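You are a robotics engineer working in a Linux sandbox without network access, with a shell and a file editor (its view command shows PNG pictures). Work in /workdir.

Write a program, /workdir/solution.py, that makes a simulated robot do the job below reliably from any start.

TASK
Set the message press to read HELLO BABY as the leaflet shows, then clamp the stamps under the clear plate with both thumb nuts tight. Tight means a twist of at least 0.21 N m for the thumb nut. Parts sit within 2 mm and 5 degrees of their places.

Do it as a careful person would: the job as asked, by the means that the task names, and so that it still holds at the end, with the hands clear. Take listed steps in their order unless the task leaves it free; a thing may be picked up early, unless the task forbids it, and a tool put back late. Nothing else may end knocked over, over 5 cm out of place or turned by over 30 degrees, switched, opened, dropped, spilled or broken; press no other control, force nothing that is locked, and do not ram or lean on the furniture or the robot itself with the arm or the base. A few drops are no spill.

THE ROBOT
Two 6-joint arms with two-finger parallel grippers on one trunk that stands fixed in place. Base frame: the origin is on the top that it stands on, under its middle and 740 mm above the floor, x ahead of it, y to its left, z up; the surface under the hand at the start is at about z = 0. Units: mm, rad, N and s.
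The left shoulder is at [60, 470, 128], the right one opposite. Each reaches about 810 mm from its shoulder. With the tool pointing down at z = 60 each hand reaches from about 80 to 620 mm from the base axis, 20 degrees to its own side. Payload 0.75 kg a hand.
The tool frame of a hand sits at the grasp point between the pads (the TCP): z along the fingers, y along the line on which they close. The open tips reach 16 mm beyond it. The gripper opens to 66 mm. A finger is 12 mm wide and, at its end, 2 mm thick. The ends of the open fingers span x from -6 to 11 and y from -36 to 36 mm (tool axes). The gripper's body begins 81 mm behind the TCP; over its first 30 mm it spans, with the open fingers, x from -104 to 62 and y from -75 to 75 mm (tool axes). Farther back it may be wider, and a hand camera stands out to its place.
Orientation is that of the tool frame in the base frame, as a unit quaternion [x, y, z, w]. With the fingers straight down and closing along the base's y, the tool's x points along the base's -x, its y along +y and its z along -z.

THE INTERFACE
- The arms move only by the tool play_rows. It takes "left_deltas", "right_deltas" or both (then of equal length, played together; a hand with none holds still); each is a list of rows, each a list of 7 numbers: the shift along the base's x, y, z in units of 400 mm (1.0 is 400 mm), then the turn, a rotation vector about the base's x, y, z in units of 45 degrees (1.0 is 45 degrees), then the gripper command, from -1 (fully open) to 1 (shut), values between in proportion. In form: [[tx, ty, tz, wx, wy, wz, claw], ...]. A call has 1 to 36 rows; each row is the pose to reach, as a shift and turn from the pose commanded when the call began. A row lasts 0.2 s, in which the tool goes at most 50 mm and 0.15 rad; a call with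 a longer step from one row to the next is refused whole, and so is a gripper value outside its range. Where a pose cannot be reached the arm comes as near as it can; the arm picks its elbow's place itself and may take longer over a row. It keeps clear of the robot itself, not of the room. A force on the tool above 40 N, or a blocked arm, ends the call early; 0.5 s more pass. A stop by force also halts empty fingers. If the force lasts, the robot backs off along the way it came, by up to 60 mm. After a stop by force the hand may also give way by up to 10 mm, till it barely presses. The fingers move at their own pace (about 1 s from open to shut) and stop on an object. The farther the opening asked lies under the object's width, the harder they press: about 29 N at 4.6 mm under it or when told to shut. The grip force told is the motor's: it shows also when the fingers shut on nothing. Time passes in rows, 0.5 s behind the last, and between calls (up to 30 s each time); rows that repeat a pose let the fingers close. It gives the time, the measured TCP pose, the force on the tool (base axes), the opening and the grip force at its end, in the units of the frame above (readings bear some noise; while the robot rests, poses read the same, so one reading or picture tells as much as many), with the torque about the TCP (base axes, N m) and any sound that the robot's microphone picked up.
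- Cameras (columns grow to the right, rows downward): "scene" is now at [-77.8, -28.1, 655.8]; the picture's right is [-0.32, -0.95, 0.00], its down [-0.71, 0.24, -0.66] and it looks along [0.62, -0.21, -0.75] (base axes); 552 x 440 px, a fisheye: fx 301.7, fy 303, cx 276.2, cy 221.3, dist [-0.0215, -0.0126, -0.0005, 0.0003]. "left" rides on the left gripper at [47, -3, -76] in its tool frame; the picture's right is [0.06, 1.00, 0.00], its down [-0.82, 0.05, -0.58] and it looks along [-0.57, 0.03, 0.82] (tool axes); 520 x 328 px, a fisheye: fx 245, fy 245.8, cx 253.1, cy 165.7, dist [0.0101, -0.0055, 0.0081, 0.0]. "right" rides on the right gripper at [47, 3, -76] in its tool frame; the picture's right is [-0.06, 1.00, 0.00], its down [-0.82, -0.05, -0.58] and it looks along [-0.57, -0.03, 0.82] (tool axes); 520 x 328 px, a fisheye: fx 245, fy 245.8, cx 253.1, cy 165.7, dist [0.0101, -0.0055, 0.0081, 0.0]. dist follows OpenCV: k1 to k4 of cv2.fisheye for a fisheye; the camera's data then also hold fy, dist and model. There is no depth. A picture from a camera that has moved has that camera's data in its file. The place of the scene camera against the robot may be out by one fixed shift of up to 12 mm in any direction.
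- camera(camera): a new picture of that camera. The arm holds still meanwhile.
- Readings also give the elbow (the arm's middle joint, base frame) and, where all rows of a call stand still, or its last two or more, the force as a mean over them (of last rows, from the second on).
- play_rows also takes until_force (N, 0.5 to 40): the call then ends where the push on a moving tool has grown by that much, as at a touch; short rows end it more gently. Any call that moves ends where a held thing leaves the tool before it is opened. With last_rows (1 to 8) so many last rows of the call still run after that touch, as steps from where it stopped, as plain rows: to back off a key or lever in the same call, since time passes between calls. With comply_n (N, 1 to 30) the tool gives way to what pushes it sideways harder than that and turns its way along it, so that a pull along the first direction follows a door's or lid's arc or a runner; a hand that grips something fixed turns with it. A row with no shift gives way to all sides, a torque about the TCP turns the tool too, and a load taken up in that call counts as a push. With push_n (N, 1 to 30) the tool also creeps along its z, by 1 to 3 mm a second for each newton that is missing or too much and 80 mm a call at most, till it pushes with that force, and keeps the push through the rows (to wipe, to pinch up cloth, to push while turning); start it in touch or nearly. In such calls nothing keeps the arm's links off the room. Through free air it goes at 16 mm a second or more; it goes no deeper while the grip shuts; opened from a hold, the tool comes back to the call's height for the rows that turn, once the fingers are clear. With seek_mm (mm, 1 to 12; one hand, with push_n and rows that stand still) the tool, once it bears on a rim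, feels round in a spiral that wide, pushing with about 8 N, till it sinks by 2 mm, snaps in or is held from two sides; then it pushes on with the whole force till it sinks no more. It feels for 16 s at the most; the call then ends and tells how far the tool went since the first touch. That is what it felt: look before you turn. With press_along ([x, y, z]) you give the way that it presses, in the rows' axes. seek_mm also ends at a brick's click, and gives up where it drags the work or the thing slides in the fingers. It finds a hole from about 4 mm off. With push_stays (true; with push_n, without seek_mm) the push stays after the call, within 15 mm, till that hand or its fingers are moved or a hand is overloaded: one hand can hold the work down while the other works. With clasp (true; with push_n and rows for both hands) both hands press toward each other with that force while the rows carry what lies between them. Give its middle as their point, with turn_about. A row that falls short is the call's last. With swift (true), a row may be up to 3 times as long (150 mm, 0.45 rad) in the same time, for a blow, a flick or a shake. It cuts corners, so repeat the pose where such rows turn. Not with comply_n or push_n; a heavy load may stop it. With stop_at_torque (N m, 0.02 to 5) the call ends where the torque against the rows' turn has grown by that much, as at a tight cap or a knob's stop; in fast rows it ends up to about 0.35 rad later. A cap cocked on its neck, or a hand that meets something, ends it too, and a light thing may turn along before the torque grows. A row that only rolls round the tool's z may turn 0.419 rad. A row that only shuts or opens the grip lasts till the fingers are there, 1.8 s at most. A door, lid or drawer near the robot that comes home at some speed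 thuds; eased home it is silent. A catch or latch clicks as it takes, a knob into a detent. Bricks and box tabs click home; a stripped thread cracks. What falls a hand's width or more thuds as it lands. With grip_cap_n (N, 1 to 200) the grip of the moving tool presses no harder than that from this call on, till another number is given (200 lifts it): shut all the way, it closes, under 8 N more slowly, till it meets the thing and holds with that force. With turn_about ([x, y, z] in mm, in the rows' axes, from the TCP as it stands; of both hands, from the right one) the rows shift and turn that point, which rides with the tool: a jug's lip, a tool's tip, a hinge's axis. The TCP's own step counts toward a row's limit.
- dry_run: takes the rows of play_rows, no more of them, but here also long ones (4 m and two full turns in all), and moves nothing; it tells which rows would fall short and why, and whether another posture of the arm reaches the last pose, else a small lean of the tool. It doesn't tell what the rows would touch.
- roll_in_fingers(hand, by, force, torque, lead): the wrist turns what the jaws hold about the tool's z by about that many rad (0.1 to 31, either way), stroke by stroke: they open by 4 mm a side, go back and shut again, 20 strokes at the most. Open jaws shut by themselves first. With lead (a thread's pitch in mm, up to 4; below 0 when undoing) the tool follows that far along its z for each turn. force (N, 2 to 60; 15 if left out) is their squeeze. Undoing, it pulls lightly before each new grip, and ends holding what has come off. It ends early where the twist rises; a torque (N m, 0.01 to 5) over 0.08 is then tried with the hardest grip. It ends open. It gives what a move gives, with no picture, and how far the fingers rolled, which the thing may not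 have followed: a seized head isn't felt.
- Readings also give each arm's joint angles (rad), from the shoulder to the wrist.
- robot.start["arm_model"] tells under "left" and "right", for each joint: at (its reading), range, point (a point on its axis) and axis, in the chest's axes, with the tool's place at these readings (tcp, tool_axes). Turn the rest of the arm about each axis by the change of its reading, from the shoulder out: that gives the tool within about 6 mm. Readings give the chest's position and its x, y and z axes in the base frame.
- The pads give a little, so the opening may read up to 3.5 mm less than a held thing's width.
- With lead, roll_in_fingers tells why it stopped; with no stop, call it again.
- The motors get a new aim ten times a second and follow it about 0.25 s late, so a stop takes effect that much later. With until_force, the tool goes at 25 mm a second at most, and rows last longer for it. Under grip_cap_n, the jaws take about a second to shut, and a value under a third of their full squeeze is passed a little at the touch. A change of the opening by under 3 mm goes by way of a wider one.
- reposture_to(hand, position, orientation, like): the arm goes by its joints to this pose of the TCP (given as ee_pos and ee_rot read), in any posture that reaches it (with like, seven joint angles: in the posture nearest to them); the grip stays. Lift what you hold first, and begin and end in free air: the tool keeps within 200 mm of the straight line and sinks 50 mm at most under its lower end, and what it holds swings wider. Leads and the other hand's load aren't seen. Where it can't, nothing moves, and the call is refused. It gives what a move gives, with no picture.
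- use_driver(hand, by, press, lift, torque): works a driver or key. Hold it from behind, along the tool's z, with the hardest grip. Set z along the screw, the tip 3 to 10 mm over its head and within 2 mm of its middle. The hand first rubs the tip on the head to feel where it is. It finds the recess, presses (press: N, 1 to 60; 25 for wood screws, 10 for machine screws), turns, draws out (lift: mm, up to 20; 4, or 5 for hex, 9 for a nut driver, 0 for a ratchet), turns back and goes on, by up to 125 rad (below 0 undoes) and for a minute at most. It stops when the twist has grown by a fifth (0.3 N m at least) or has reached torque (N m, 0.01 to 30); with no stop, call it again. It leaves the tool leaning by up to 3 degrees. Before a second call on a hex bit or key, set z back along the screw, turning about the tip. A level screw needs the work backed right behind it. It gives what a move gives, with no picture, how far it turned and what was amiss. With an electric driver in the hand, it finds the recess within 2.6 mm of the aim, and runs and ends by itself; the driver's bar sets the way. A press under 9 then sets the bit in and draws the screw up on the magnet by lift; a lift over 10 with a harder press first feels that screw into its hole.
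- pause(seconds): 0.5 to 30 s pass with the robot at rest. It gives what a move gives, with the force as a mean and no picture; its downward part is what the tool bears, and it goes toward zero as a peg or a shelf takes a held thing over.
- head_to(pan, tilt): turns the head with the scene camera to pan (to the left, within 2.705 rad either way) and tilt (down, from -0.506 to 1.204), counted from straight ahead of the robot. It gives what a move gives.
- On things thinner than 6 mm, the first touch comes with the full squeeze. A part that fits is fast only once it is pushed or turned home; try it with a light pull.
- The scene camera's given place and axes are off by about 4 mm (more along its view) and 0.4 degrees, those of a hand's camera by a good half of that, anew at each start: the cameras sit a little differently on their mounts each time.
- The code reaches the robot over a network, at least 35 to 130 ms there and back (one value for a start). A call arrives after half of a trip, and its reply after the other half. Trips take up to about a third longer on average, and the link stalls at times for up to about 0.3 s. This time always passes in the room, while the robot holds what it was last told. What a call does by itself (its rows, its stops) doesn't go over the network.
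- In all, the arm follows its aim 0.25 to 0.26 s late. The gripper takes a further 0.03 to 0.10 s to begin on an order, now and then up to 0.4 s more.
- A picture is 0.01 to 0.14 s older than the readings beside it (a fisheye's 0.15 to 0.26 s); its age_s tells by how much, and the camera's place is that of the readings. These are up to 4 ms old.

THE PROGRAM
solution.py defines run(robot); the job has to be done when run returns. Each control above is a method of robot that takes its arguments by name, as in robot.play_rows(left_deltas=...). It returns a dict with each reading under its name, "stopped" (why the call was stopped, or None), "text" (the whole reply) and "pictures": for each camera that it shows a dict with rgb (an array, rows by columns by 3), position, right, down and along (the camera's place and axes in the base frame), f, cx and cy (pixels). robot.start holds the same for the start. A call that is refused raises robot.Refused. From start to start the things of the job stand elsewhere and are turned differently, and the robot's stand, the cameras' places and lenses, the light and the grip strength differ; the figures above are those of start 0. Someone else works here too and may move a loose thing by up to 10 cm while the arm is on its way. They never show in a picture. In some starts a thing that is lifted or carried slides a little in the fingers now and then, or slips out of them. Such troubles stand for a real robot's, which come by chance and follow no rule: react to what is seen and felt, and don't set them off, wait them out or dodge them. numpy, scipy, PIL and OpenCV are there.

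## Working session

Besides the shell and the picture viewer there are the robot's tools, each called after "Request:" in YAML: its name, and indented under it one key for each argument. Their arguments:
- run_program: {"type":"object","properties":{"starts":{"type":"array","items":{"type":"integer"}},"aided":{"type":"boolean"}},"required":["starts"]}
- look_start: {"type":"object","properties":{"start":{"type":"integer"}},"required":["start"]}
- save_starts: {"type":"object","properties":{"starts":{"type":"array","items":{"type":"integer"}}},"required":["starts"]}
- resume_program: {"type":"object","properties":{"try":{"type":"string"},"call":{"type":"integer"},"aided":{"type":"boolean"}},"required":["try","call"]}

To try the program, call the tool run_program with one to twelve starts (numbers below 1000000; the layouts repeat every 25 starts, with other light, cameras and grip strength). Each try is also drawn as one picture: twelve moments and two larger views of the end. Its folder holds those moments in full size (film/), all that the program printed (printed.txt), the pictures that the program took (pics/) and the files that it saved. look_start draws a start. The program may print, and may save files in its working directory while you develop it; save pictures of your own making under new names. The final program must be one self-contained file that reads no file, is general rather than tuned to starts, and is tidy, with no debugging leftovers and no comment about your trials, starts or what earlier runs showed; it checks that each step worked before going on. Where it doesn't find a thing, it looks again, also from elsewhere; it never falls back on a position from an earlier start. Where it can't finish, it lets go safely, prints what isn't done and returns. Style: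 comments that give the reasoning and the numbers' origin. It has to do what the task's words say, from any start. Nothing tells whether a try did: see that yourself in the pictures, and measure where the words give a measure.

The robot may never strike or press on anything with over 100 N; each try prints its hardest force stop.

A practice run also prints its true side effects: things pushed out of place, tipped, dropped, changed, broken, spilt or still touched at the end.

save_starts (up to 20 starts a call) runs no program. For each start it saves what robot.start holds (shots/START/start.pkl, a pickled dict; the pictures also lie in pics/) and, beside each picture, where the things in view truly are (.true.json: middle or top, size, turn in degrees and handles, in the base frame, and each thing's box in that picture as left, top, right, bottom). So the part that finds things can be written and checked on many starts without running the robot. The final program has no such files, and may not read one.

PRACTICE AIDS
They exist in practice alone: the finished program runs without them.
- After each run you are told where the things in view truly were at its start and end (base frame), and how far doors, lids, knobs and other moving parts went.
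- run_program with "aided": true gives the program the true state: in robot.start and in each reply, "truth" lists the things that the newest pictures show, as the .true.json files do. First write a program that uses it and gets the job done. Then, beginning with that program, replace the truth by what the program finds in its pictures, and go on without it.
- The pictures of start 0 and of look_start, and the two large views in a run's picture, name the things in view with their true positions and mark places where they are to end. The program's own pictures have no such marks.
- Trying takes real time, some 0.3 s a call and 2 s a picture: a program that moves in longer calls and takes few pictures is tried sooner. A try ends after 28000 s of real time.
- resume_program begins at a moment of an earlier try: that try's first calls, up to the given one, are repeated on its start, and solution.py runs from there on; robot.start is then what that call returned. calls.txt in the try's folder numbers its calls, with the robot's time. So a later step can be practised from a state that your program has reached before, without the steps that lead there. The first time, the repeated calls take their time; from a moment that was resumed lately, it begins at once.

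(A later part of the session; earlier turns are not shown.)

```bash
cd /workdir && cat src/f_survey.py src/g_routes.py src/h_calibrate.py
```

```text
# ------------------------------------------------------------------ the table, from the scene camera

CELL = 2.0                                  # mm a cell of the map; the picture resolves about as much
MAP = np.stack(np.meshgrid(np.arange(-200, 760, CELL), np.arange(-660, 660, CELL), indexing="ij"), axis=-1)
SURE = 0.035                                # a patch this pink is most likely a stamp; fainter ones are mostly glare


def tints(rgb, table):
    """Lightness, teal, pink and blue against the table's colour, as log ratios: free of light and colour cast."""
    red, green, blue = np.moveaxis(np.log((rgb + 8) / (table + 8)), -1, 0)
    return (red + green + blue) / 3, green - red, red + blue - 2 * green, blue - red


def matches(layer, parts, yaw):
    """The layer's weighted means over groups of rectangles (x0, x1, y0, y1), laid at each cell with this yaw."""
    reach = max(math.hypot(max(map(abs, r[:2])), max(map(abs, r[2:]))) for _, group in parts for r in group)
    steps = np.arange(-int(reach / CELL) - 1, int(reach / CELL) + 2) * CELL
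    x, y = np.moveaxis(np.stack(np.meshgrid(steps, steps, indexing="ij"), axis=-1) @ rot((0, 0, yaw))[:2, :2], -1, 0)
    kernel = np.zeros(x.shape, np.float32)
    for weight, group in parts:
        inside = np.any([(x > x0) & (x < x1) & (y > y0) & (y < y1) for x0, x1, y0, y1 in group], axis=0)
        kernel += weight * inside / inside.sum()
    return cv2.filter2D(layer.astype(np.float32), -1, kernel, borderType=cv2.BORDER_CONSTANT)


def best_match(layer, parts, yaws, bonus=0.0):
    """The best score of a pattern, and its pose."""
    best = (-np.inf, None)
    for yaw in np.asarray(yaws) * DEG:
        scores = matches(layer, parts, yaw) + bonus
        cell = np.unravel_index(scores.argmax(), scores.shape)
        best = max(best, (scores[cell], flat(*MAP[cell], 0, yaw)), key=lambda found: found[0])
    return best


def mirrored(*rectangles):
    return [(*sorted((a * x0, a * x1)), *sorted((b * y0, b * y1)))
            for x0, x1, y0, y1 in rectangles for a in (1, -1) for b in (1, -1)]


class Survey:
    """What one picture shows, read off maps of the table from straight above."""

    def __init__(self, view):
        self.view = view
        middle = (np.abs(MAP[..., 0] - 230) < 300) & (np.abs(MAP[..., 1]) < 450)
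        pixels = self.pixels(0)
        self.table = np.median(view.sample(view.rgb, pixels)[middle & view.shows(pixels)], axis=0)

    def pixels(self, height):
        return self.view.pixels(np.dstack([MAP, np.full(MAP.shape[:2], float(height))]))

    def maps(self, height):
        pixels = self.pixels(height)
        shown = self.view.shows(pixels)
        return [layer * shown for layer in tints(self.view.sample(self.view.rgb, pixels), self.table)]

    def teal(self, height):
        light, teal, _, _ = self.maps(height)
        return np.clip((teal - 0.08) / 0.1, 0, 1) * (light > -0.7)

    def cover(self, boxes):
        """From here on, what these boxes hide in the picture is left out."""
        mask = np.zeros(self.view.grey.shape, np.uint8)
        shares = np.array(list(itertools.product((-1, 1), np.linspace(-1, 1, 5), np.linspace(-1, 1, 5))))
        for middle, half in boxes:
            outline = self.view.pixels(apply(middle, shares * half))
            cv2.fillConvexPoly(mask, cv2.convexHull(outline.round().astype(np.int32)), 1)
        self.view.covered = self.view.covered | (mask > 0)

    def press(self):
        """The press, by the four teal brackets round its grey deck."""
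        parts = ((1, mirrored((44, 55, 76, 112), (24, 55, 100, 112))),
                 (-1, mirrored((0, 41, 0, 97), (0, 60, 0, 70), (0, 18, 0, 118))))
        score, p = best_match(self.teal(20), parts, range(-45, 46, 3))
        if score < 0.25:
            return None
        guess = inverse(self.view.pose) @ p
        fit = self.view.fit(press_lines(inverse(guess)[:3, 3]), guess, spread((3, 3, 8), (1e-4, 1e-4, 0.03)), (2, 2, 2))
        return self.view.pose @ fit.pose

    def trays(self):
        """The trays are the large teal patches: 104 x 148 mm, less their pockets."""
        count, labels, stats, _ = cv2.connectedComponentsWithStats((self.teal(12) > 0.5).astype(np.uint8))
        found = []
        for label in range(1, count):
            if 7000 < stats[label, cv2.CC_STAT_AREA] * CELL ** 2 < 30000:
                middle, size, angle = cv2.minAreaRect(MAP[labels == label].astype(np.float32))
                found.append(box(flat(*middle, 0, angle * DEG), (-size[0] / 2, -size[1] / 2, 0),
                                 (size[0] / 2, size[1] / 2, 12)))
        return found

    def leaflet(self):
        """The leaflet's lower edge: a step to lighter and bluer paper, 420 mm long, with print behind it."""
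        light, _, _, blue = self.maps(0)
        # Dark places, as the parked hands, are no paper.
        usable = ndimage.minimum_filter(self.view.shows(self.pixels(0)) & (light > -0.8), 7, mode="constant")
        step = sum(np.clip((np.roll(layer, -3, axis=0) - np.roll(layer, 3, axis=0)) / 0.05, -1, 1) / 2
                   for layer in (light, blue))
        grain = np.clip(np.abs(light - cv2.GaussianBlur(light, (0, 0), 3)) / 0.04 - 0.3, 0, 1)
        printed = matches(grain * usable, ((1, [(30, 110, -170, 170)]), (-1, [(-40, -15, -170, 170)])), 0)
        parts = ((1, [(-4, 4, -210, 210)]), (-0.5, [(-4, 4, -294, -214), (-4, 4, 214, 294)]))
        score, p = best_match(step * usable, parts, np.arange(-30, 30.1, 1.5), np.minimum(printed, 0.4))
        return p if score > 0.95 else None

    def plate(self):
        """On the table the plate looks dark, with a teal knob in its middle."""
        dark = np.clip((-self.maps(2)[0] - 0.2) / 0.3, 0, 1)
        knob = matches(self.teal(28), ((1, [(-9, 9, -9, 9)]),), 0)
        parts = ((1, mirrored((0, 38, 30, 98))), (-1, mirrored((42, 54, 0, 110), (0, 54, 102, 114))))
        score, p = best_match(dark, parts, range(0, 180, 4), 0.5 * knob)
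        return p if score > 0.9 else None

    def small_things(self):
        """(strength, kind, pose) of each pink patch: a nut is vivid, a stamp faint but for its letter."""
        light, _, pink, _ = self.maps(17)
        pink = cv2.GaussianBlur(pink * (light > -0.9), (0, 0), 0.8)
        vivid = cv2.GaussianBlur(np.clip(pink, 0, 0.6), (0, 0), 3)
        faint = np.clip(pink, 0, 0.2)
        # Whatever is wider than 60 mm is light or floor, not a thing.
        faint -= cv2.morphologyEx(cv2.GaussianBlur(faint, (0, 0), 2), cv2.MORPH_OPEN, np.ones((30, 30), np.uint8))
        faint = cv2.GaussianBlur(faint, (0, 0), 3.5)
        found = []
        for kind, layer, least, width in (("nut", vivid, 0.33, 26), ("stamp", faint, 0.02, 22)):
            peaks = (layer == ndimage.maximum_filter(layer, 9)) & (layer > least)
            for strength, place in sorted(zip(layer[peaks], map(tuple, MAP[peaks])), reverse=True):
                if all(apart(flat(*place), p) > width for _, _, p in found):
                    found.append((float(strength), kind, flat(*place)))
        return found


# ------------------------------------------------------------------ ways through the room

TABLE = box(np.eye(4), (-2000, -2000, -100), (2000, 2000, 0))


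def robot_boxes(arms):
    return moved(arms[0].base, MAST) + [b for arm in arms for b in moved(arm.base, base_boxes(arm.link.shoulder))]


class Space:
    """What one arm has to keep clear of: the given boxes, the table, the mast and its own base."""

    def __init__(self, arm, boxes, load=None):
        self.arm, self.load = arm, np.zeros((0, 3)) if load is None else load
        self.mast = moved(arm.base, MAST)
        self.boxes = boxes + [TABLE]
        self.body = robot_boxes([arm])
        # Ways lead 14 mm above all low things: a load that slips has then not far to fall.
        tops = [middle[2, 3] + np.abs(middle[2, :3]) @ half for middle, half in boxes]
        self.ceiling = 14 + max([top for top in tops if top < 100], default=50)

    def points(self, p, opening):
        return apply(p, np.vstack([hand_points(round(opening)), self.load]))

    def gaps(self, q, opening):
        """Clearance from the room, and from the robot itself, which counts the forearm (35 mm thick) too."""
        frames = self.arm.link.frames(q)
        forearm = apply(self.arm.base, np.linspace(frames[2][:3, 3], frames[3][:3, 3], 12))
        points = self.points(self.arm.pose_at(q), opening)
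        return clearance(points, self.boxes), min(clearance(points, self.body), clearance(forearm, self.mast) - 35)

    def gap(self, q, opening):
        return min(self.gaps(q, opening))

    def aloft(self, q):
        """The way from q up over the low things; at the arm's full length it also draws in."""
        p = self.arm.pose_at(q)
        rise = self.ceiling - self.points(p, FULL_OPENING)[:, 2].min()
        if rise < 3:
            return []
        inward = unit((self.arm.shoulder - p[:3, 3]) * (1, 1, 0))
        for share in (0, 0.2, 0.5, 1):
            path = self.arm.straight(q, pose(rise * (UP + share * inward)) @ p)
            if path:
                return path
        return []

    def across(self, a, b):
        """Joint path along a straight line of the TCP, with the hand rolling evenly, or None."""
        first, last = self.arm.pose_at(a), self.arm.pose_at(b)
        count = 2 + int(max(np.linalg.norm(last[:3, 3] - first[:3, 3]) / 20, np.abs(b - a).max() / 0.12))
        path = []
        for share in np.arange(1, count) / count:
            q, between = a + share * (b - a), first + share * (last - first)
            along = unit(between[:3, 2])
            side = unit(np.cross(along, (1, 0, 0)))
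            found = self.arm.link.backward(inverse(self.arm.base) @ pose(
                between[:3, 3], np.array([np.cross(side, along), side, along]).T))
            if found is None:
                return None
            path.append(np.r_[(found - self.arm.bend(found))[:5], q[5]])
        return path + [b] if all(self.arm.takes(q, 0.02) for q in path) else None

    def swing(self, a, b):
        count = 2 + int(np.abs(b - a).max() / 0.06)
        return list(np.linspace(a, b, count)[1:])

    def drawn_in(self, q, radius, height):
        """The joints that hold the hand straight down, this far out in the direction that the arm has at q."""
        direction = self.arm.link.hand * q[0]
        place = self.arm.link.shoulder * (1, 1, 0) + (radius * math.cos(direction), radius * math.sin(direction), height)
        return np.r_[self.arm.link.backward(pose(place) @ hand_down(direction))[:5], q[5]]

    def route(self, goal, opening):
        """The shortest of a few ways to the joints goal that keeps 12 mm clear, or else the clearest."""
        start = self.arm.q
        up, down = self.aloft(start), self.aloft(goal)
        a, b = ([start] + up)[-1], ([goal] + down)[-1]
        wanted = min(12, self.gap(a, opening) - 1, self.gap(b, opening) - 1)
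        stops = [[]] + [[self.drawn_in(q, radius, height) for q in ends] for radius, height in
                        ((400, 150), (320, 150), (400, 280), (280, 250))
                        for ends in ([a], [b], [np.r_[a[:5], b[5]]], [np.r_[b[:5], a[5]]], [a, b])]
        best = (-np.inf, None)
        for between, join in itertools.product(stops, (self.across, self.swing)):
            parts = [join(*ends) for ends in itertools.pairwise([a, *between, b])]
            if None in parts:
                continue
            middle = list(itertools.chain(*parts))
            best = max(best, (min(self.gap(q, opening) for q in middle), middle), key=lambda way: way[0])
            if best[0] >= wanted:
                break
        if best[0] < min(wanted, 2):
            raise Trouble(f"no clear way for the {self.arm.name} arm")
        return [start] + up + best[1] + ([goal] + down)[-2::-1]

    def travel(self, p, opening=None, pace=1.0):
        goal = self.arm.joints_for(p, 0.02)
        if goal is None:
            raise Trouble(f"the {self.arm.name} arm does not reach {np.round(p[:3, 3])}")
        width = self.arm.opening if opening is None else max(opening, self.arm.opening)
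        self.arm.follow(self.route(goal, width), pace, opening=opening)

    def viewpoint(self, target, depth, yaws=range(0, 360, 45), leans=(0, 20, 35, -20)):
        """The handiest pose that has the target this far ahead of the open fingers, or None."""
        outward = unit((target - self.arm.shoulder) * (1, 1, 0))
        best = (np.inf, None)
        for yaw, lean in itertools.product(yaws, leans):
            p = pose(target, rot(np.cross(outward, UP) * lean * DEG)) @ hand_down(yaw * DEG) @ pose((10, 0, -depth))
            q = self.arm.joints_for(p, 0.1)
            if q is None:
                continue
            cost = leans.index(lean) * 2 + np.abs(q - self.arm.q).max()
            if cost < best[0] and self.gap(q, FULL_OPENING) > 20:
                best = (cost, p)
        return best[1]


# ------------------------------------------------------------------ learning where an arm truly is

def seat_camera(arm):
    """The camera sits a few mm off its given place; the fingers in its first picture tell by how much."""
    view = View(arm.robot.start["pictures"][arm.name])
    fit = view.fit(finger_lines(arm.opening), inverse(arm.mount), spread(2.5, 0.004), (12, 8, 4, 2, 2))
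    arm.mount = inverse(fit.pose)


def bracket_search(view, guess, doubt, seed):
    """Random search, with this covariance, for the pose that puts the press's four brackets on teal."""
    teal = np.log((view.rgb[..., 1] + 8) / (view.rgb[..., 0] + 8))
    teal = np.clip((teal - np.percentile(teal[~view.covered], 35)) / 0.1 - 1, 0, 1) * (view.grey > 45) * ~view.covered
    on = [(50, y, 18) for y in (80, 88, 96, 106)] + [(x, 106, 18) for x in (27, 34, 42)]
    off = [(36, 84, 20), (28, 92, 20), (50, 60, 18), (8, 106, 18), (68, 90, 8), (68, 115, 8), (40, 126, 8)]
    points = np.vstack([np.array(on + off) * (a, b, 1) for a in (1, -1) for b in (1, -1)])
    weights = np.tile([1] * len(on) + [-1] * len(off), 4)
    random, best, root = np.random.default_rng(seed), np.zeros(6), np.linalg.cholesky(doubt)
    for narrowing, blur in ((1.2, 4), (0.7, 3), (0.4, 2.5), (0.25, 2), (0.15, 1.5), (0.1, 1.5)):
        draws = best + random.standard_normal((3000, 6)) * narrowing
        draws[0] = best
        errors = draws @ root.T
        pixels = view.project(apply(guess, points + np.cross(errors[:, None, 3:], points) + errors[:, None, :3]))
        found = view.sample(cv2.GaussianBlur(teal.astype(np.float32), (0, 0), blur), pixels) * view.shows(pixels)
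        best = draws[np.argmax(found @ weights - 0.15 * (draws ** 2).sum(axis=1))]
    return guess @ from_twist(root @ best)


class Calibration:
    """Least squares for an arm's joint errors and for its base's place on the map, from fits of the press."""

    # The wrist's offsets make up most of the 2 to 6 degrees that the tool may be off; the gives come from its weight.
    USUAL = np.array([0, 0, 0, 0, 0, 0, 0.004, -0.003, -0.015, -0.003, 0, 0, 0])
    WIDTHS = np.array([0.018, 0.015, 0.015, 0.06, 0.04, 0.06, 0.005, 0.005, 0.005, 0.005, 7, 7, 0.01])
    SCATTER = np.linalg.inv(spread(0.7, 0.004))     # what the joints' steps and friction add to each fit's error

    def __init__(self, arm, press):
        self.arm, self.press, self.sightings = arm, press, []
        self.values, self.doubt = self.USUAL, np.eye(13)
        self.set(self.values)

    def set(self, values):
        self.arm.errors = values[:10]
        self.arm.base = self.press @ flat(values[10], values[11], 0, values[12]) @ inverse(self.press)

    def miss(self, values, q, seen):
        """How far the press, as seen from the camera at q, lies from where these values would have it."""
        self.set(values)
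        return to_twist(inverse(self.arm.pose_at(q) @ self.arm.mount @ seen) @ self.press)

    def misses(self, values):
        parts = [(values - self.USUAL) / self.WIDTHS]
        for q, fit in self.sightings:
            scatter = 4 * np.linalg.inv(fit.information + 1e-6 * np.eye(6)) + self.SCATTER
            miss = np.linalg.solve(np.linalg.cholesky(scatter), self.miss(values, q, fit.pose))
            parts.append(miss / (1 + miss @ miss / 40) ** 0.25)
        return np.concatenate(parts)

    def slopes(self, function):
        steps = np.array([function(self.values + 0.01 * step) for step in np.diag(self.WIDTHS)])
        return (steps - function(self.values)).T / 0.01

    def add(self, view):
        """Finds the press in a picture, as far off as the values are still in doubt, and learns from it."""
        guess = inverse(view.pose) @ self.press
        slopes = self.slopes(lambda values: self.miss(values, self.arm.q, guess))
        doubt = slopes @ self.doubt @ slopes.T + 6 * self.SCATTER
        for seed in range(4):
            start = bracket_search(view, guess, doubt, seed)
            fit = view.fit(press_lines(inverse(start)[:3, 3]), guess, np.linalg.inv(4 * doubt), (8, 4, 2, 2), start=start)
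            note("calibrate", self.arm.name, seed, fit.quality, fit.count, to_twist(inverse(guess) @ fit.pose))  # DEV
            if fit.quality > 0.55 and fit.count > 80:
                self.sightings.append((self.arm.q, fit))
                break
        for _ in range(6):
            slopes = self.slopes(self.misses)
            self.doubt = np.linalg.inv(slopes.T @ slopes)
            self.values = self.values - self.doubt @ slopes.T @ self.misses(self.values) * self.WIDTHS
        self.set(self.values)


def calibrate(arm, press, boxes):
    """Looks at the press with the hand turned and leaning in several ways, till five pictures fit well."""
    calibration, side = Calibration(arm, press), math.copysign(1, arm.shoulder[1])
    for yaw, lean, depth in ((-80, 0, 135), (-170, 0, 110), (-110, 15, 100), (-40, 22, 100), (20, -10, 85),
                             (-135, 15, 130), (60, 10, 110), (-90, 0, 150), (0, 20, 140)):
        space = Space(arm, boxes)
        p = space.viewpoint(apply(press, (0, 10 * side, DECK)), depth, [side * yaw], (lean, lean + 14, lean + 28))
        if p is not None and len(calibration.sightings) < 5:
            space.travel(p, FULL_OPENING)
            calibration.add(arm.look())
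    note("errors", arm.errors * 1e3, arm.base[:2, 3], arm.friction * 1e3)  # DEV
    if len(calibration.sightings) < 3:
        raise Trouble(f"the {arm.name} hand's camera does not find the press")
```

```bash
cd /workdir && cat src/i_find.py src/j_things.py
```

```text
# ------------------------------------------------------------------ things in a hand's picture (poses on the map)

GRAIN = 0.5         # mm a pixel of a straightened patch


def straightened(view, p, half):
    """The picture's part on the plane z = 0 of p, out to half either way; x runs down the rows."""
    steps = np.arange(-half, half + GRAIN / 2, GRAIN)
    pixels = view.pixels(apply(p, np.stack(np.meshgrid(steps, steps, [0.0], indexing="ij"), axis=-1)[:, :, 0]))
    return view.sample(view.rgb, pixels), view.shows(pixels)


def inked(view, p, half):
    """Ink is a narrow line that is darker, above all in green, than what lies on both sides of it."""
    rgb, shown = straightened(view, p, half)
    red, green, blue = np.moveaxis(np.log(rgb + 8), -1, 0)
    dark = cv2.morphologyEx(green, cv2.MORPH_BLACKHAT, np.ones((9, 9), np.uint8))
    pink = cv2.GaussianBlur(red + blue - 2 * green, (0, 0), 1.5)
    return np.clip(dark, 0, 0.7) * np.clip((pink - np.median(pink[shown])) / 0.15 + 0.2, 0, 1) * shown if shown.any() else 0 * dark


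@functools.cache
def letter_patch(letter, degrees):
    patch = np.zeros((8 * 49, 8 * 49), np.uint8)
    for stroke in strokes(letter):
        points = (stroke @ rot((0, 0, degrees * DEG)).T)[:, 1::-1] / GRAIN * 8 + 195.5
        cv2.polylines(patch, [points.round().astype(np.int32)], False, 255, 27)
    return cv2.GaussianBlur(cv2.resize(patch, (49, 49), interpolation=cv2.INTER_AREA).astype(np.float32), (0, 0), 1)


def best_letter(view, face, reach, turns):
    """(likeness, letter, pose of the face) of the letter that is most like the ink within reach of face."""
    ink, best = inked(view, face, 12 + reach), (0.0, None, face)
    # A faint noise floor keeps blank patches from matching by chance.
    ink = (ink + 0.02 * (np.indices(ink.shape).sum(axis=0) % 2)).astype(np.float32)
    steps = np.arange(-reach, reach + GRAIN / 2, GRAIN)
    for letter, degrees in itertools.product(LETTERS, turns):
        scores = cv2.matchTemplate(ink, letter_patch(letter, degrees), cv2.TM_CCOEFF_NORMED)
        row, col = np.unravel_index(scores.argmax(), scores.shape)
        if scores[row, col] > best[0]:
            best = (float(scores[row, col]), letter, face @ flat(steps[row], steps[col], 0, degrees * DEG))
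    return best


def fit_stamp(view, guess, letter, prior, reaches=(6, 2, 2)):
    """Fits a stamp, with the prior's axes in the middle of its head. Gives its pose and the fit's quality."""
    middle = HEAD[0]
    samples = placed(inverse(middle), stamp_lines(letter, tilt_of(guess) > 0.6))
    fit = view.fit(samples, inverse(view.pose) @ guess @ middle, prior, reaches, moved(inverse(middle), [HEAD, FOOT]))
    return view.pose @ fit.pose @ inverse(middle), fit.quality


def fit_askew(view, guess, letter, tight, loose):
    """Fits a stamp with a tight prior on its lean, and with a loose one, which has to do clearly better.

    Seen from straight above, the faint lower edges fold onto the strong upper ones; that proves nothing.
    """
    plain, askew = fit_stamp(view, guess, letter, tight), fit_stamp(view, guess, letter, loose, (8, 4, 2, 2))
    leans = np.linalg.norm(rotvec(inverse(plain[0]) @ askew[0])) > 6 * DEG
    return askew if leans and askew[1] > plain[1] + 0.06 and face_shown(view, askew[0]) < math.cos(14 * DEG) else plain


def face_shown(view, p):
    """The cosine of the angle under which the camera sees a stamp's face."""
    return float(unit(view.pose[:3, 3] - apply(p, (0, 0, FACE))) @ p[:3, 2])


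def read_face(view, p):
    """(likeness, letter, pose) from the face of a stamp whose head has been fitted either way round."""
    likeness, letter, face = best_letter(view, p @ pose((0, 0, FACE)), 1.5, (0, 180))
    return likeness, letter, p if face[:3, 0] @ p[:3, 0] > 0 else p @ flat(0, 0, 0, math.pi)


def find_upright(view, place, reach):
    """(pose, letter) of a stamp that shows its letter within reach of place, or None."""
    likeness, letter, face = best_letter(view, flat(*place[:2], place[2] + FACE), reach, range(0, 360, 8))
    if likeness < 0.5:
        return None
    p = face @ pose((0, 0, -FACE))
    for _ in range(2):
        # It may stand askew on the edge of something.
        p, quality = fit_askew(view, p, letter, *(spread((3, 3, 4), (lean, lean, 0.1)) for lean in (0.015, 0.2)))
        before = letter
        likeness, letter, p = read_face(view, p)
        note("  upright", before, letter, likeness, quality, tilt_of(p) / DEG)  # DEV
        if letter == before and likeness > 0.7 and quality > 0.45:
            return p, letter
    return None


def pink_middle(view, place, reach, least):
    """The middle of the patch nearest to place that is pinker than its surroundings by least, or None."""
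    half = reach + 30
    rgb, shown = straightened(view, pose(place), half)
    red, green, blue = np.moveaxis(np.log(cv2.GaussianBlur(rgb, (0, 0), 2) + 8), -1, 0)
    pink = red + blue - 2 * green
    if not shown.any():
        return None
    pink = np.clip(pink - np.median(pink[shown & (pink > np.percentile(pink[shown], 40))]), 0, 2 * least) * shown
    pink = cv2.GaussianBlur(pink, (0, 0), 7 / GRAIN)
    offsets = np.moveaxis(np.indices(pink.shape), 0, -1) * GRAIN - half
    peaks = offsets[(pink == ndimage.maximum_filter(pink, 21)) & (pink > 0.6 * least)]
    peaks = [peak for peak in peaks if np.hypot(*peak) < reach]
    return place + (*min(peaks, key=np.linalg.norm), 0) if peaks else None


def resting(p, body, floor):
    """The pose, raised or lowered till the body's lowest corner is on the floor."""
    return raised(p, floor - corners(moved(p, body))[:, 2].min())


def find_tipped(view, place, reach):
    """(pose, letter or None) of a stamp that lies on a side or on its face near place, or None."""
    middle = pink_middle(view, place + 18 * UP, reach, 0.04)
    if middle is None:
        return None
    found = []
    for tip, yaws in (((90, 0, 0), 360), ((0, 90, 0), 360), ((180, 0, 0), 180)):
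        for yaw in range(0, yaws, 15):
            p = flat(*middle[:2], 0, yaw * DEG) @ pose(axes=rot(np.array(tip) * DEG)) @ pose((0, 0, -12))
            p = resting(p, [HEAD, FOOT], place[2])
            prior = spread(4, np.where(np.abs(p[2, :3]) > 0.5, 0.12, 0.015))
            p, quality = fit_stamp(view, p, None, prior, (7, 2))
            found.append((quality, p, prior))
    ranked = []
    for _, p, prior in sorted(found, key=lambda item: -item[0])[:8]:
        p, quality = fit_stamp(view, p, None, prior, (2, 2))
        likeness, letter, turned = read_face(view, p) if face_shown(view, p) > 0.25 else (0.4, None, p)
        # A face in view has to show a letter.
        ranked.append((quality + 0.4 * (likeness - 0.4), turned, letter if likeness > 0.7 else None))
    ranked.sort(key=lambda item: -item[0])
    note("  tipped", [(round(s, 2), l, np.round(p[:3, 2], 1).tolist()) for s, p, l in ranked[:4]])  # DEV
    return ranked[0][1:] if ranked[0][0] > 0.45 else None


def fit_round(view, guess, model, prior, reaches=(6, 2, 2), start=None):
    """Fits a nut or the plate, whose outlines depend on where the camera is. Gives the pose and the quality."""
    guess, start = (None if p is None else inverse(view.pose) @ p for p in (guess, start))
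    fit = view.fit(model(inverse(guess if start is None else start)[:3, 3]), guess, prior, reaches, start=start)
    return view.pose @ fit.pose, fit.quality


def find_nut(view, place, reach):
    middle = pink_middle(view, place + 12 * UP, reach, 0.3)
    if middle is None:
        return None
    p, quality = max((fit_round(view, flat(*middle[:2], place[2], yaw * DEG), nut_lines, spread(3, (0.015, 0.015, 0.15)),
                                (8, 4, 2, 2)) for yaw in (0, 15, 30)), key=lambda found: found[1])
    note("  nut", quality)  # DEV
    return p if quality > 0.55 else None


def find_plate(view, guess):
    p, quality = max((fit_round(view, guess, functools.partial(plate_lines, dark=dark),
                                spread((7, 7, 4), (0.015, 0.015, 0.05)), (18, 8, 4, 2, 2)) for dark in (True, False)),
                     key=lambda found: found[1])
    note("  plate", quality)  # DEV
    return p if quality > 0.6 else None


# ------------------------------------------------------------------ the loose things and their grasps

# The tool's pose in the thing's frame, the width gripped, and what it adds to the cost of setting the thing home.
Grasp = collections.namedtuple("Grasp", "tool width drawback")
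PITCHES = (0, 12, -12, 25, -25, 38, -38)


def tips_at(height, yaw, pitch, depth=0.0, aside=0.0):
    """The tool that closes level on a point of a thing's axis, with its tips so far beyond and beside it."""
    return pose((0, 0, height)) @ hand_down(yaw * DEG) @ pose(axes=rot((0, pitch * DEG, 0))) @ pose((aside, 0, depth) - TIPS)


class Thing:
    """A loose thing. Till a hand's camera has measured it, only its place is known, to about 10 mm.

    body: its boxes. turns: its symmetries. height: of its seat on the press. entry: how far above that it bears on
    a rim when it misses. feet: where it would bear. placed: the place on the press where it has been set, or None.
    """

    letter, feet, turns = None, [(0, 0, 0)], (0, 180)

    def __init__(self, p, strength=1.0):
        self.pose, self.strength = p, strength
        self.measured, self.placed, self.looks, self.failed = False, None, 0, collections.Counter()

    def __str__(self):
        return " ".join(filter(None, (type(self).__name__.lower(), self.letter)))

    @classmethod
    def seat(cls, at):
        return flat(*at, cls.height)

    @property
    def middle(self):
        return self.pose @ self.body[0][0]

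    @property
    def opaque(self):
        return self.body

    def boxes(self):
        if self.measured:
            return moved(self.pose, self.body)
        return [box(self.pose, (-19, -19, 0), (19, 19, 28))] if self.strength > SURE else []

    def outline(self):
        """Points all over the body, 12 mm apart at the most, so that no other thing fits between them."""
        return np.vstack([apply(middle, list(itertools.product(*(np.linspace(-h, h, 2 + int(h / 6)) for h in half))))
                          for middle, half in self.body])

    def offset(self, seat, p):
        return min((to_twist(inverse(seat) @ other) for other in self.alike(p)), key=lambda off: abs(off[5]))

    def alike(self, p):
        return [p @ flat(0, 0, 0, turn * DEG) for turn in self.turns]

    def nearest(self, p):
        """Of the poses that look like p, the one nearest to the pose known so far."""
        return max(self.alike(p), key=lambda other: np.sum(other[:3, :3] * self.pose[:3, :3]))


class Stamp(Thing):
    body, height, entry = [HEAD, FOOT], SEAT, 5.1
    # Seated, the upper 11 mm of the head stand above the deck, and the rows leave room only across the long side.
    # A lying stamp is taken 3 mm higher, to pass over the 12 mm high tray that it may lie against.
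    grasps = [Grasp(tips_at(13.5, yaw, side + pitch, -1 - abs(pitch) / 30 - 3 * bool(side % 180 and abs(pitch) < 30)),
                    25.7 if yaw % 180 else 21.5, 0 if yaw % 180 and not side and abs(pitch) < 30 else np.inf)
              for yaw in range(0, 360, 90) for side in range(0, 360, 90) for pitch in PITCHES]

    @property
    def turns(self):
        return (0, 180) if self.letter in (None, "H", "O") else (0,)

    def find(self, view, place, reach):
        p, letter = find_upright(view, place, reach) or find_tipped(view, place, reach) or (None, None)
        if p is None:
            return None
        known, self.letter = self.letter, letter
        p, self.letter = self.nearest(p), letter or known
        return p

    def fit(self, view, guess, prior, reaches):
        return fit_stamp(view, guess, self.letter, prior, reaches)


class Nut(Thing):
    # A nut sinks 4.4 mm onto its stud before the thread takes.
    body, height, entry, turns, bears = column(np.eye(4), 14, 0, 15), 45.4, 4.4, range(0, 360, 45), False
    # Each pad takes two lobes, 11 mm apart; it is that wide only from 2 mm behind its tip on.
    grasps = [Grasp(tips_at(10, yaw + 22.5, pitch, 6 - abs(pitch) / 12, 0.5), 26.4, np.inf if pitch else 0)
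              for yaw in range(0, 360, 45) for pitch in PITCHES]

    def offset(self, seat, p):
        """On its stud, a nut may be turned anyhow, and lower by any way."""
        off = super().offset(seat, p)
        return np.r_[off[:2], max(off[2], 0), off[3:5], 0]

    def find(self, view, place, reach):
        p = find_nut(view, place, reach)
        return None if p is None else self.nearest(p)

    def fit(self, view, guess, prior, reaches):
        return fit_round(view, guess, nut_lines, prior, reaches)


class Plate(Thing):
    body, opaque, height, entry, feet = [KNOB, SHEET], [KNOB], 33.5, 15.5, [(*at, 0) for at in STUDS]
    # Fingers that close along the plate keep it from tipping on one stud, and the camera sees both its ends.
    grasps = [Grasp(tips_at(28, yaw, pitch, 5), 27.4, 1.5 * abs(math.sin(yaw * DEG)))
              for yaw in range(0, 360, 30) for pitch in PITCHES]

    def boxes(self):
        return moved(self.pose, self.body)

    def find(self, view, place, reach):
        return find_plate(view, self.pose)

    def fit(self, view, guess, prior, reaches):
        return fit_round(view, guess, plate_lines, prior, reaches)
```

```bash
cd /workdir && cat src/k_plan.py src/l_place.py
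```

```text
# ------------------------------------------------------------------ choosing the arm, the grasp and a place to regrasp

HOVER = 27.0        # from this far above a grasp the camera sees the thing between the fingers
RELAY_COST = 3.0    # putting down and regrasping: worse than a lean of 12 degrees, better than one of 25
SPOTS = [flat(x, y) for x in range(60, 481, 20) for y in range(-420, 421, 20)]

# One carry, to the thing's seat (final) or to a place on the table.
Move = collections.namedtuple("Move", "cost arm grasp opening end final")


def lean_cost(tool):
    """The hand's body meets the table at a lean of 57 degrees toward its camera, or of 41 away from it."""
    lean = math.acos(np.clip(-tool[2, 2], -1, 1)) / DEG
    return 0.5 * (lean / 12) ** 2 if lean < (56 if tool[2, 0] < 0 else 42) else np.inf


def effort(space, p, grasp):
    """(cost, opening of the fingers) to take or leave a thing at p with this grasp."""
    tool, best = p @ grasp.tool, (np.inf, None)
    q = space.arm.joints_for(tool, 0.1) if lean_cost(tool) < np.inf else None
    above = None if q is None else space.arm.joints_for(raised(tool, HOVER), 0.07)
    if above is None:
        return best
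    cost = lean_cost(tool) + 0.05 * abs(q[5]) + 4 * max(0, 0.6 + space.arm.link.crank - above[2])
    for play, drawback in ((15, 0), (10, 0.6), (7, 2)):
        room, body = space.gaps(q, grasp.width + play)
        if room > 1.5 and body > 5:
            best = min(best, (cost + drawback + max(0, 4.5 - room) + 0.1 * max(0, 30 - body), grasp.width + play))
        if room > 4.5:
            break
    return best


def cheapest(p, options, bound):
    """(cost, option) of the best of the options (cost so far, space, grasp), sorted by cost, at p."""
    best = (bound, None)
    for option in options:
        cost, space, grasp = option[:3]
        if cost + lean_cost(p @ grasp.tool) < best[0]:
            best = min(best, (cost + effort(space, p, grasp)[0], option), key=lambda found: found[0])
    return best


def stances(thing):
    """The ways in which a thing can rest on the table, upright first."""
    tips = ((90, 0, 0), (-90, 0, 0), (0, 90, 0), (0, -90, 0), (180, 0, 0)) if isinstance(thing, Stamp) else ()
    return [np.eye(4)] + [resting(pose(axes=rot(np.array(tip) * DEG)) @ inverse(HEAD[0]), thing.body, 0) for tip in tips]


def free_spots(thing, boxes, stance, detour):
    """(cost, pose) of places on the table with room round the thing, the cheapest first."""
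    outline = apply(stance, thing.outline())
    inner = np.abs(outline[:, :2]).max(axis=0).min()
    ranked = [(detour(spot) + 0.04 * max(0, 40 - room), spot) for spot in SPOTS
              if (room := clearance(apply(spot, [(0, 0, 5), (0, 0, 25)]), boxes) - inner) > 14]
    for cost, spot in sorted(ranked, key=lambda item: item[0]):
        for yaw in range(0, 360, 30):
            p = spot @ flat(0, 0, 0, yaw * DEG)
            if clearance(apply(p, outline), boxes) > 12:
                yield cost, p @ stance


def regrasp(thing, seat, stance, starts, ends, boxes, best):
    """A move that is cheaper than best, if there is one, to a spot where one of the ends can take the thing on."""
    least = [min((cost + lean_cost(stance @ grasp.tool) for cost, _, grasp, *_ in options), default=np.inf)
             for options in (starts, ends)]
    for cost, p in free_spots(thing, boxes, stance, lambda spot: 0.002 * (apart(spot, thing.pose) + apart(spot, seat))):
        cost += RELAY_COST
        if cost + least[0] + min(least[1], 40) >= best.cost - 0.3:
            break
        # Where none can, the thing is at least brought nearer.
        cost += cheapest(p, ends, min(40 + 0.05 * apart(p, seat), best.cost - cost - least[0]))[0]
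        first, option = cheapest(p, starts, best.cost - cost - 0.01)
        if option is not None:
            best = Move(cost + first, option[1].arm, option[2], option[3], p, False)
    return best


def plan(thing, seat, arms, boxes, active):
    """The first move of the cheapest way to bring a thing to its seat; its cost is infinite if there is none."""
    starts, ends, flips, best = [], [], [], Move(np.inf, *[None] * 5)
    for space, grasp in itertools.product([Space(arm, boxes) for arm in arms], thing.grasps):
        start, opening = effort(space, thing.pose, grasp)
        start += 0.5 * (space.arm is not active) + 4 * thing.failed[space.arm.name, id(grasp)]
        end, goal = min(((grasp.drawback + effort(space, p, grasp)[0], p) for p in thing.alike(seat)
                         if grasp.drawback < np.inf), key=lambda found: found[0], default=(np.inf, None))
        starts.append((start, space, grasp, opening))
        ends.append((end, space, grasp))
        flips.append((lean_cost(grasp.tool), space, grasp))
        if start + end < best.cost:
            best = Move(start + end, space.arm, grasp, opening, goal, True)
    starts, ends, flips = (sorted((option for option in options if option[0] < np.inf), key=lambda option: option[0])
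                           for options in (starts, ends, flips))
    boxes = boxes + robot_boxes(arms)
    best = regrasp(thing, seat, np.eye(4), starts, ends, boxes, best) if ends else best
    if best.cost == np.inf and tilt_of(thing.pose) > 45 * DEG:
        # A stamp that cannot be stood up from where it lies is first laid on a side in the open.
        for side in stances(thing)[1:]:
            best = regrasp(thing, seat, side, starts, flips, boxes, best)
    return best


# ------------------------------------------------------------------ keeping track of the table

class Workplace:
    """The arms, and what is known of the things. All poses lie on the scene camera's map."""

    def __init__(self, robot):
        self.robot = robot
        self.arms = [Arm(robot, name) for name in ("left", "right")]
        for arm in self.arms:
            seat_camera(arm)
        self.things, self.fixed, self.paper, self.trays = [], [], [], []
        self.press, self.lift, self.active, self.lost = None, 0.0, None, None

    def boxes(self, *without):
        return self.fixed + [b for thing in self.things if thing not in without for b in thing.boxes()]

    def space(self, arm):
        return Space(arm, self.boxes(arm.load), None if arm.load is None else apply(arm.held, arm.load.outline()))

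    def park(self, arm):
        """Beside the table's middle, out of the scene camera's view of it and of the other arm's way."""
        self.space(arm).travel(pose(arm.shoulder + (230, 0, 100)) @ hand_down(), FULL_OPENING)

    def use(self, arm):
        """One arm works at a time."""
        if self.active not in (None, arm):
            self.park(self.active)
        self.active = arm

    def overview(self, pan):
        self.use(None)
        self.robot.head_to(pan=pan, tilt=1.2 - abs(pan) / 4)
        view = View(self.robot.camera(camera="scene")["pictures"]["scene"])
        view.pose = raised(view.pose, self.lift)
        return view

    def prepare(self):
        for arm in self.arms:
            self.park(arm)
        self.find_fixtures()
        for arm in self.arms:
            self.use(arm)
            calibrate(arm, self.press, self.boxes())
        self.inspect_all(SURE)
        # Things may have been moved meanwhile.
        self.take_stock(self.overview(0.0))
        self.inspect_all(SURE)
        return True

    def find_fixtures(self):
        for pan in (0.0, 0.45, -0.45):
            view = self.overview(pan)
            press = Survey(view).press()
            if press is not None:
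                break
        else:
            raise Trouble("the press is not in view")
        # The press's size in the picture tells the error of the camera's height.
        self.press, self.lift = flat(*press[:2, 3], 0, yaw_of(press)), -press[2, 3]
        view.pose = raised(view.pose, self.lift)
        survey = Survey(view)
        survey.cover(press_boxes(self.press) + robot_boxes(self.arms))
        self.trays, leaflet = survey.trays(), survey.leaflet()
        self.fixed = press_boxes(self.press) + self.trays
        if leaflet is not None:
            self.paper = [leaflet_box(leaflet, 1, 12)]
            self.fixed.append(leaflet_box(leaflet @ flat(-4, 0), 150, 8))
        self.take_stock(view)

    def take_stock(self, view, near=None):
        """Adds what the view shows and is not known yet. A hand's view counts only near the place looked at."""
        survey = Survey(view)
        # From afar, the grey of the press passes for pink.
        survey.cover(self.paper + robot_boxes(self.arms) + [b for t in self.things if t.placed for b in t.boxes()]
                     + press_boxes(self.press) * (near is None))
        for strength, kind, p in survey.small_things():
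            reached = min(apart(p, pose(arm.shoulder)) for arm in self.arms) < 700 and -140 < p[0, 3] < 680
            if reached and abs(p[1, 3]) < 600 and (near is None or apart(p, near) < 150) and all(
                    apart(p, thing.middle) > 20 for thing in self.things):
                self.things.append((Nut if kind == "nut" else Stamp)(raised(p, self.floor_at(p)), strength))
        if not any(isinstance(thing, Plate) for thing in self.things) and (p := survey.plate()) is not None:
            self.things.append(Plate(p))
        note("stock", [(str(t), np.round(t.pose[:2, 3]).tolist(), round(t.strength, 3)) for t in self.things if not t.measured])  # DEV

    def floor_at(self, p):
        """About how high a thing stands there: on the plate, the deck or a pocket's rim, in a tray, or on the table."""
        point = np.array([[*p[:2, 3], 11]])
        for plate in self.things:
            if isinstance(plate, Plate) and plate.placed and clearance(point + 25 * UP, plate.boxes()) < 2:
                return 40
        return 16 if clearance(point, press_boxes(self.press)) < 0 else 4 if clearance(point, self.trays) < -6 else 0

    def measure(self, thing, view, reach):
        """The pose at which the view shows the thing, within reach of where it was known to be, or None."""
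        bottom = corners(moved(thing.pose, thing.body))[:, 2].min()
        p = thing.find(view, np.r_[thing.middle[:2, 3], bottom], reach)
        note("measure", thing, None if p is None else to_twist(inverse(thing.pose) @ p))  # DEV
        if p is None or any(t is not thing and t.placed and type(t) is type(thing) and
                            np.linalg.norm((t.pose - p)[:3, 3]) < 10 for t in self.things):
            return None
        # Away from the press, the arm's idea of its height is a few mm off; the floor tells better.
        floor = self.floor_at(p @ thing.body[0][0])
        level = resting(p, thing.body, floor)
        thing.pose, thing.measured = level if floor < 10 and abs(level[2, 3] - p[2, 3]) < 6 else p, True
        self.things = [t for t in self.things if t is thing or t.placed or apart(t.middle, thing.middle) > 16]
        return p

    def lose(self, thing, near):
        self.things, self.lost = [t for t in self.things if t is not thing], near

    def look_at(self, target, depth, **ways):
        """A picture of the target from the nearer hand that has a place to take it from, or None."""
        for arm in sorted(self.arms, key=lambda a: apart(pose(target), pose(a.shoulder)) - 30 * (a is self.active)):
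            p = self.space(arm).viewpoint(target, depth, **ways)
            if p is not None:
                self.use(arm)
                self.space(arm).travel(p, FULL_OPENING)
                return arm.look()
        return None

    def inspect(self, thing):
        """A close look; each further one is from another side."""
        ways = dict(yaws=[130 * thing.looks + d for d in (0, 40, -40)], leans=(20, 0, 35, -20)) if thing.looks else {}
        thing.looks += 1
        target = thing.middle[:3, 3]
        view = self.look_at(target, 120 if isinstance(thing, Plate) else 85, **ways)
        if view is None or self.measure(thing, view, 18) is not None:
            return
        # A nut that was half hidden looks as faint as a stamp.
        nut = Nut(thing.pose)
        if isinstance(thing, Stamp) and self.measure(nut, view, 18) is not None:
            self.things.append(nut)
        elif pink_middle(view, target, 18, 0.04) is None and thing.looks > isinstance(thing, Plate):
            self.lose(thing, self.lost)

    def inspect_all(self, least):
        while todo := [t for t in self.things if not t.measured and t.looks < 3 and t.strength > least]:
            here = self.press if self.active is None else self.active.pose
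            side = 0 if self.active is None else np.sign(self.active.shoulder[1])
            self.inspect(min(todo, key=lambda t: apart(t.pose, here) + 1000 * (t.pose[1, 3] * side < 0)))

    def look_round(self, near):
        view = self.look_at(near[:3, 3] * (1, 1, 0), 170)
        if view is not None:
            self.take_stock(view, near)

    def searches(self):
        """Ever wider ways to look for what is missing; each gives how faint a patch is then worth a close look."""
        yield SURE
        if self.lost is not None:
            near, self.lost = self.lost, None
            self.look_round(near)
            yield SURE
        for pan in (0.0, 0.6, -0.6):
            self.take_stock(self.overview(pan))
            yield SURE
        for x, y in [self.press[:2, 3], *((x, y) for y in (400, 200, 0, -200, -400) for x in (60, 260, 460))]:
            self.look_round(flat(x, y))
            yield SURE
        yield 0.0

    def provide(self, kind, letter):
        """The loose things of this kind and letter. A lying stamp that hides its letter may be any."""
        for least in self.searches():
            self.inspect_all(least)
            for wanted in (letter, None):
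                found = [t for t in self.things if isinstance(t, kind) and t.measured and not t.placed and t.letter == wanted]
                if found:
                    return found
        return []
```

Request:
run_program:
  starts: [26,27,31,44]
  aided: true

```text
start 26: the program ran to its end; ended at 1010 s after 563 calls; force stops 0; side effects: none; picture: runs/015_start26/film.png
truly, at the start (base frame, mm): letter b stamp middle [147.0, 184.0, 11.0], turned 147.0 degrees; letter o stamp middle [464.0, -83.0, 11.0], turned 81.0 degrees; letter y stamp middle [479.0, 82.0, 11.0], turned -96.0 degrees; letter l stamp middle [109.0, 87.0, 11.0], turned -92.0 degrees; letter a stamp middle [457.0, -30.0, 11.0], turned 83.0 degrees; letter e stamp middle [181.0, -379.0, 11.0], turned 116.0 degrees; letter l stamp middle [141.0, -245.0, 11.0], turned 64.0 degrees; letter h stamp middle [456.0, -125.0, 11.0], turned -103.0 degrees; letter b stamp middle [404.0, -381.0, 11.0], turned 76.0 degrees; clamp plate middle [470.0, 205.0, 18.0], turned 6.0 degrees; thumb nut middle [387.0, -316.0, 8.0], turned 130.0 degrees; thumb nut middle [408.0, -213.0, 8.0], turned 55.0 degrees; press frame middle [295.0, -130.0, 28.0], turned -90.0 degrees; letter f stamp middle [258.0, 57.0, 15.0], turned -90.0 degrees; letter r stamp middle [312.0, -317.0, 15.0], turned -90.0 degrees; letter v stamp middle [258.0, -365.0, 15.0], turned -90.0 degrees
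truly, at the end (base frame, mm): letter b stamp middle [273.0, -143.0, 22.0], turned -90.0 degrees; letter o stamp middle [317.0, -182.0, 22.0], turned 90.0 degrees; letter y stamp middle [273.0, -169.0, 22.0], turned -90.0 degrees; letter l stamp middle [317.0, -130.0, 22.0], turned -90.0 degrees; letter a stamp middle [273.0, -117.0, 22.0], turned -91.0 degrees; letter e stamp middle [317.0, -105.0, 22.0], turned -90.0 degrees; letter l stamp middle [317.0, -156.0, 22.0], turned -90.0 degrees; letter h stamp middle [317.0, -80.0, 22.0], turned -90.0 degrees; letter b stamp middle [273.0, -92.0, 22.0], turned -90.0 degrees; clamp plate middle [294.0, -130.0, 51.0], turned -90.0 degrees; thumb nut middle [295.0, -46.0, 46.0], turned -55.0 degrees; thumb nut middle [294.0, -214.0, 46.0], turned 18.0 degrees; letter v stamp middle [258.0, -365.0, 15.0], turned -90.0 degrees; letter r stamp middle [312.0, -317.0, 15.0], turned -90.0 degrees; press frame middle [295.0, -130.0, 28.0], turned -90.0 degrees
the nut at y = 84 withstands 0.43 N m
the right arm was stopped: stopped in row 4 (right hand): the torque grew by the amount asked; the commanded pose is now the measured one
the nut at y = -84 withstands 0.43 N m
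the nut at y = -84 withstands 0.54 N m
the nut at y = 84 withstands 0.56 N m
DONE

start 27: the program ran to its end; ended at 855 s after 457 calls; force stops 0; side effects: none; picture: runs/015_start27/film.png
truly, at the start (base frame, mm): letter b stamp middle [253.0, 43.0, 11.0], turned 154.0 degrees; letter o stamp middle [270.0, 110.0, 11.0], turned 128.0 degrees; letter y stamp middle [327.0, 42.0, 11.0], turned -104.0 degrees; letter l stamp middle [254.0, 319.0, 11.0], turned 106.0 degrees; letter a stamp middle [20.0, 180.0, 11.0], turned 8.0 degrees; letter e stamp middle [368.0, -304.0, 11.0], turned -128.0 degrees; letter l stamp middle [259.0, -58.0, 11.0], turned 119.0 degrees; letter h stamp middle [-77.0, -162.0, 11.0], turned -31.0 degrees; letter b stamp middle [294.0, -115.0, 11.0], turned 172.0 degrees; clamp plate middle [330.0, 245.0, 18.0], turned 90.0 degrees; thumb nut middle [-15.0, -135.0, 8.0], turned 33.0 degrees; thumb nut middle [323.0, -40.0, 8.0], turned 26.0 degrees; letter r stamp middle [162.0, -217.0, 15.0], turned -90.0 degrees; letter f stamp middle [108.0, 157.0, 15.0], turned -90.0 degrees; letter v stamp middle [108.0, -265.0, 15.0], turned -90.0 degrees; leaflet middle [512.0, -85.0, 133.0], turned -89.0 degrees
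truly, at the end (base frame, mm): letter b stamp middle [123.0, 9.0, 22.0], turned -90.0 degrees; letter o stamp middle [167.0, -81.0, 22.0], turned -90.0 degrees; letter y stamp middle [123.0, -68.0, 22.0], turned -90.0 degrees; letter l stamp middle [167.0, -55.0, 22.0], turned -90.0 degrees; letter a stamp middle [123.0, -17.0, 22.0], turned -90.0 degrees; letter e stamp middle [167.0, -4.0, 22.0], turned -90.0 degrees; letter l stamp middle [167.0, -30.0, 22.0], turned -90.0 degrees; letter h stamp middle [167.0, 21.0, 22.0], turned -90.0 degrees; letter b stamp middle [123.0, -43.0, 22.0], turned -90.0 degrees; clamp plate middle [145.0, -29.0, 51.0], turned 89.0 degrees; thumb nut middle [144.0, -114.0, 46.0], turned 118.0 degrees; thumb nut middle [146.0, 54.0, 46.0], turned 135.0 degrees; letter v stamp middle [108.0, -265.0, 15.0], turned -90.0 degrees; letter r stamp middle [162.0, -217.0, 15.0], turned -90.0 degrees; letter f stamp middle [108.0, 157.0, 15.0], turned -90.0 degrees
the nut at y = 84 withstands 0.42 N m
the nut at y = -84 withstands 0.42 N m
the nut at y = -84 withstands 0.52 N m
the nut at y = 84 withstands 0.47 N m
DONE

start 31: the program ran to its end; ended at 951 s after 522 calls; force stops 0; side effects: none; picture: runs/015_start31/film.png
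truly, at the start (base frame, mm): letter b stamp middle [176.0, 272.0, 11.0], turned 82.0 degrees; letter o stamp middle [402.0, -35.0, 11.0], turned 129.0 degrees; letter y stamp middle [265.0, 250.0, 11.0], turned -133.0 degrees; letter l stamp middle [92.0, 59.0, 11.0], turned -87.0 degrees; letter a stamp middle [454.0, -74.0, 11.0], turned 61.0 degrees; letter e stamp middle [469.0, -371.0, 11.0], turned 165.0 degrees; letter l stamp middle [410.0, -343.0, 11.0], turned 171.0 degrees; letter h stamp middle [485.0, -426.0, 11.0], turned 72.0 degrees; letter b stamp middle [407.0, -274.0, 11.0], turned -77.0 degrees; clamp plate middle [556.0, 132.0, 18.0], turned 172.0 degrees; thumb nut middle [484.0, -181.0, 8.0], turned -106.0 degrees; thumb nut middle [403.0, -105.0, 8.0], turned -175.0 degrees; letter f stamp middle [258.0, 57.0, 15.0], turned -90.0 degrees; press frame middle [295.0, -130.0, 28.0], turned -90.0 degrees; letter r stamp middle [312.0, -317.0, 15.0], turned -90.0 degrees; letter v stamp middle [258.0, -365.0, 15.0], turned -90.0 degrees
truly, at the end (base frame, mm): letter b stamp middle [273.0, -142.0, 22.0], turned -91.0 degrees; letter o stamp middle [317.0, -181.0, 22.0], turned 90.0 degrees; letter y stamp middle [273.0, -168.0, 22.0], turned -91.0 degrees; letter l stamp middle [317.0, -155.0, 22.0], turned -90.0 degrees; letter a stamp middle [273.0, -117.0, 22.0], turned -90.0 degrees; letter e stamp middle [317.0, -104.0, 22.0], turned -90.0 degrees; letter l stamp middle [317.0, -130.0, 22.0], turned -90.0 degrees; letter h stamp middle [317.0, -79.0, 22.0], turned 90.0 degrees; letter b stamp middle [273.0, -91.0, 22.0], turned -90.0 degrees; clamp plate middle [294.0, -129.0, 51.0], turned 90.0 degrees; thumb nut middle [294.0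, -214.0, 46.0], turned -148.0 degrees; thumb nut middle [295.0, -46.0, 46.0], turned -28.0 degrees; letter v stamp middle [258.0, -365.0, 15.0], turned -90.0 degrees; letter r stamp middle [312.0, -317.0, 15.0], turned -90.0 degrees; press frame middle [295.0, -130.0, 28.0], turned -90.0 degrees
the nut at y = 84 withstands 0.32 N m
the nut at y = -84 withstands 0.38 N m
the nut at y = -84 withstands 0.40 N m
the nut at y = 84 withstands 0.44 N m
DONE

start 44: the program ran to its end; ended at 875 s after 525 calls; force stops 0; side effects: none; picture: runs/015_start44/film.png
truly, at the start (base frame, mm): letter b stamp middle [109.0, 76.0, 11.0], turned 78.0 degrees; letter o stamp middle [405.0, 45.0, 11.0], turned -67.0 degrees; letter y stamp middle [510.0, 14.0, 11.0], turned 87.0 degrees; letter l stamp middle [184.0, 285.0, 11.0], turned -91.0 degrees; letter a stamp middle [420.0, -42.0, 11.0], turned -163.0 degrees; letter e stamp middle [457.0, -280.0, 11.0], turned 99.0 degrees; letter l stamp middle [404.0, -280.0, 11.0], turned -19.0 degrees; letter h stamp middle [247.0, -177.0, 11.0], turned -95.0 degrees; letter b stamp middle [395.0, -199.0, 11.0], turned -70.0 degrees; clamp plate middle [466.0, 194.0, 18.0], turned -3.0 degrees; thumb nut middle [164.0, -70.0, 8.0], turned -9.0 degrees; thumb nut middle [233.0, -399.0, 8.0], turned 93.0 degrees; press frame middle [295.0, -30.0, 28.0], turned -90.0 degrees; letter r stamp middle [312.0, -217.0, 15.0], turned -90.0 degrees; letter f stamp middle [258.0, 157.0, 15.0], turned -90.0 degrees; letter v stamp middle [258.0, -265.0, 15.0], turned -90.0 degrees
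truly, at the end (base frame, mm): letter b stamp middle [273.0, 9.0, 22.0], turned -90.0 degrees; letter o stamp middle [317.0, -81.0, 22.0], turned -90.0 degrees; letter y stamp middle [273.0, -68.0, 22.0], turned -90.0 degrees; letter l stamp middle [317.0, -56.0, 22.0], turned -90.0 degrees; letter a stamp middle [273.0, -17.0, 22.0], turned -90.0 degrees; letter e stamp middle [317.0, -4.0, 22.0], turned -90.0 degrees; letter l stamp middle [317.0, -30.0, 22.0], turned -90.0 degrees; letter h stamp middle [317.0, 22.0, 22.0], turned -90.0 degrees; letter b stamp middle [273.0, -43.0, 22.0], turned -90.0 degrees; clamp plate middle [295.0, -29.0, 51.0], turned -90.0 degrees; thumb nut middle [296.0, 54.0, 46.0], turned -49.0 degrees; thumb nut middle [294.0, -114.0, 46.0], turned -64.0 degrees; letter v stamp middle [258.0, -265.0, 15.0], turned -90.0 degrees; letter r stamp middle [312.0, -217.0, 15.0], turned -90.0 degrees; letter f stamp middle [258.0, 157.0, 15.0], turned -90.0 degrees
the left arm was stopped: stopped in row 5 (left hand): the torque grew by the amount asked; the commanded pose is now the measured one
the nut at y = 84 withstands 0.40 N m
the nut at y = -84 withstands 0.39 N m
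the nut at y = -84 withstands 0.55 N m
the nut at y = 84 withstands 0.55 N m
DONE
```

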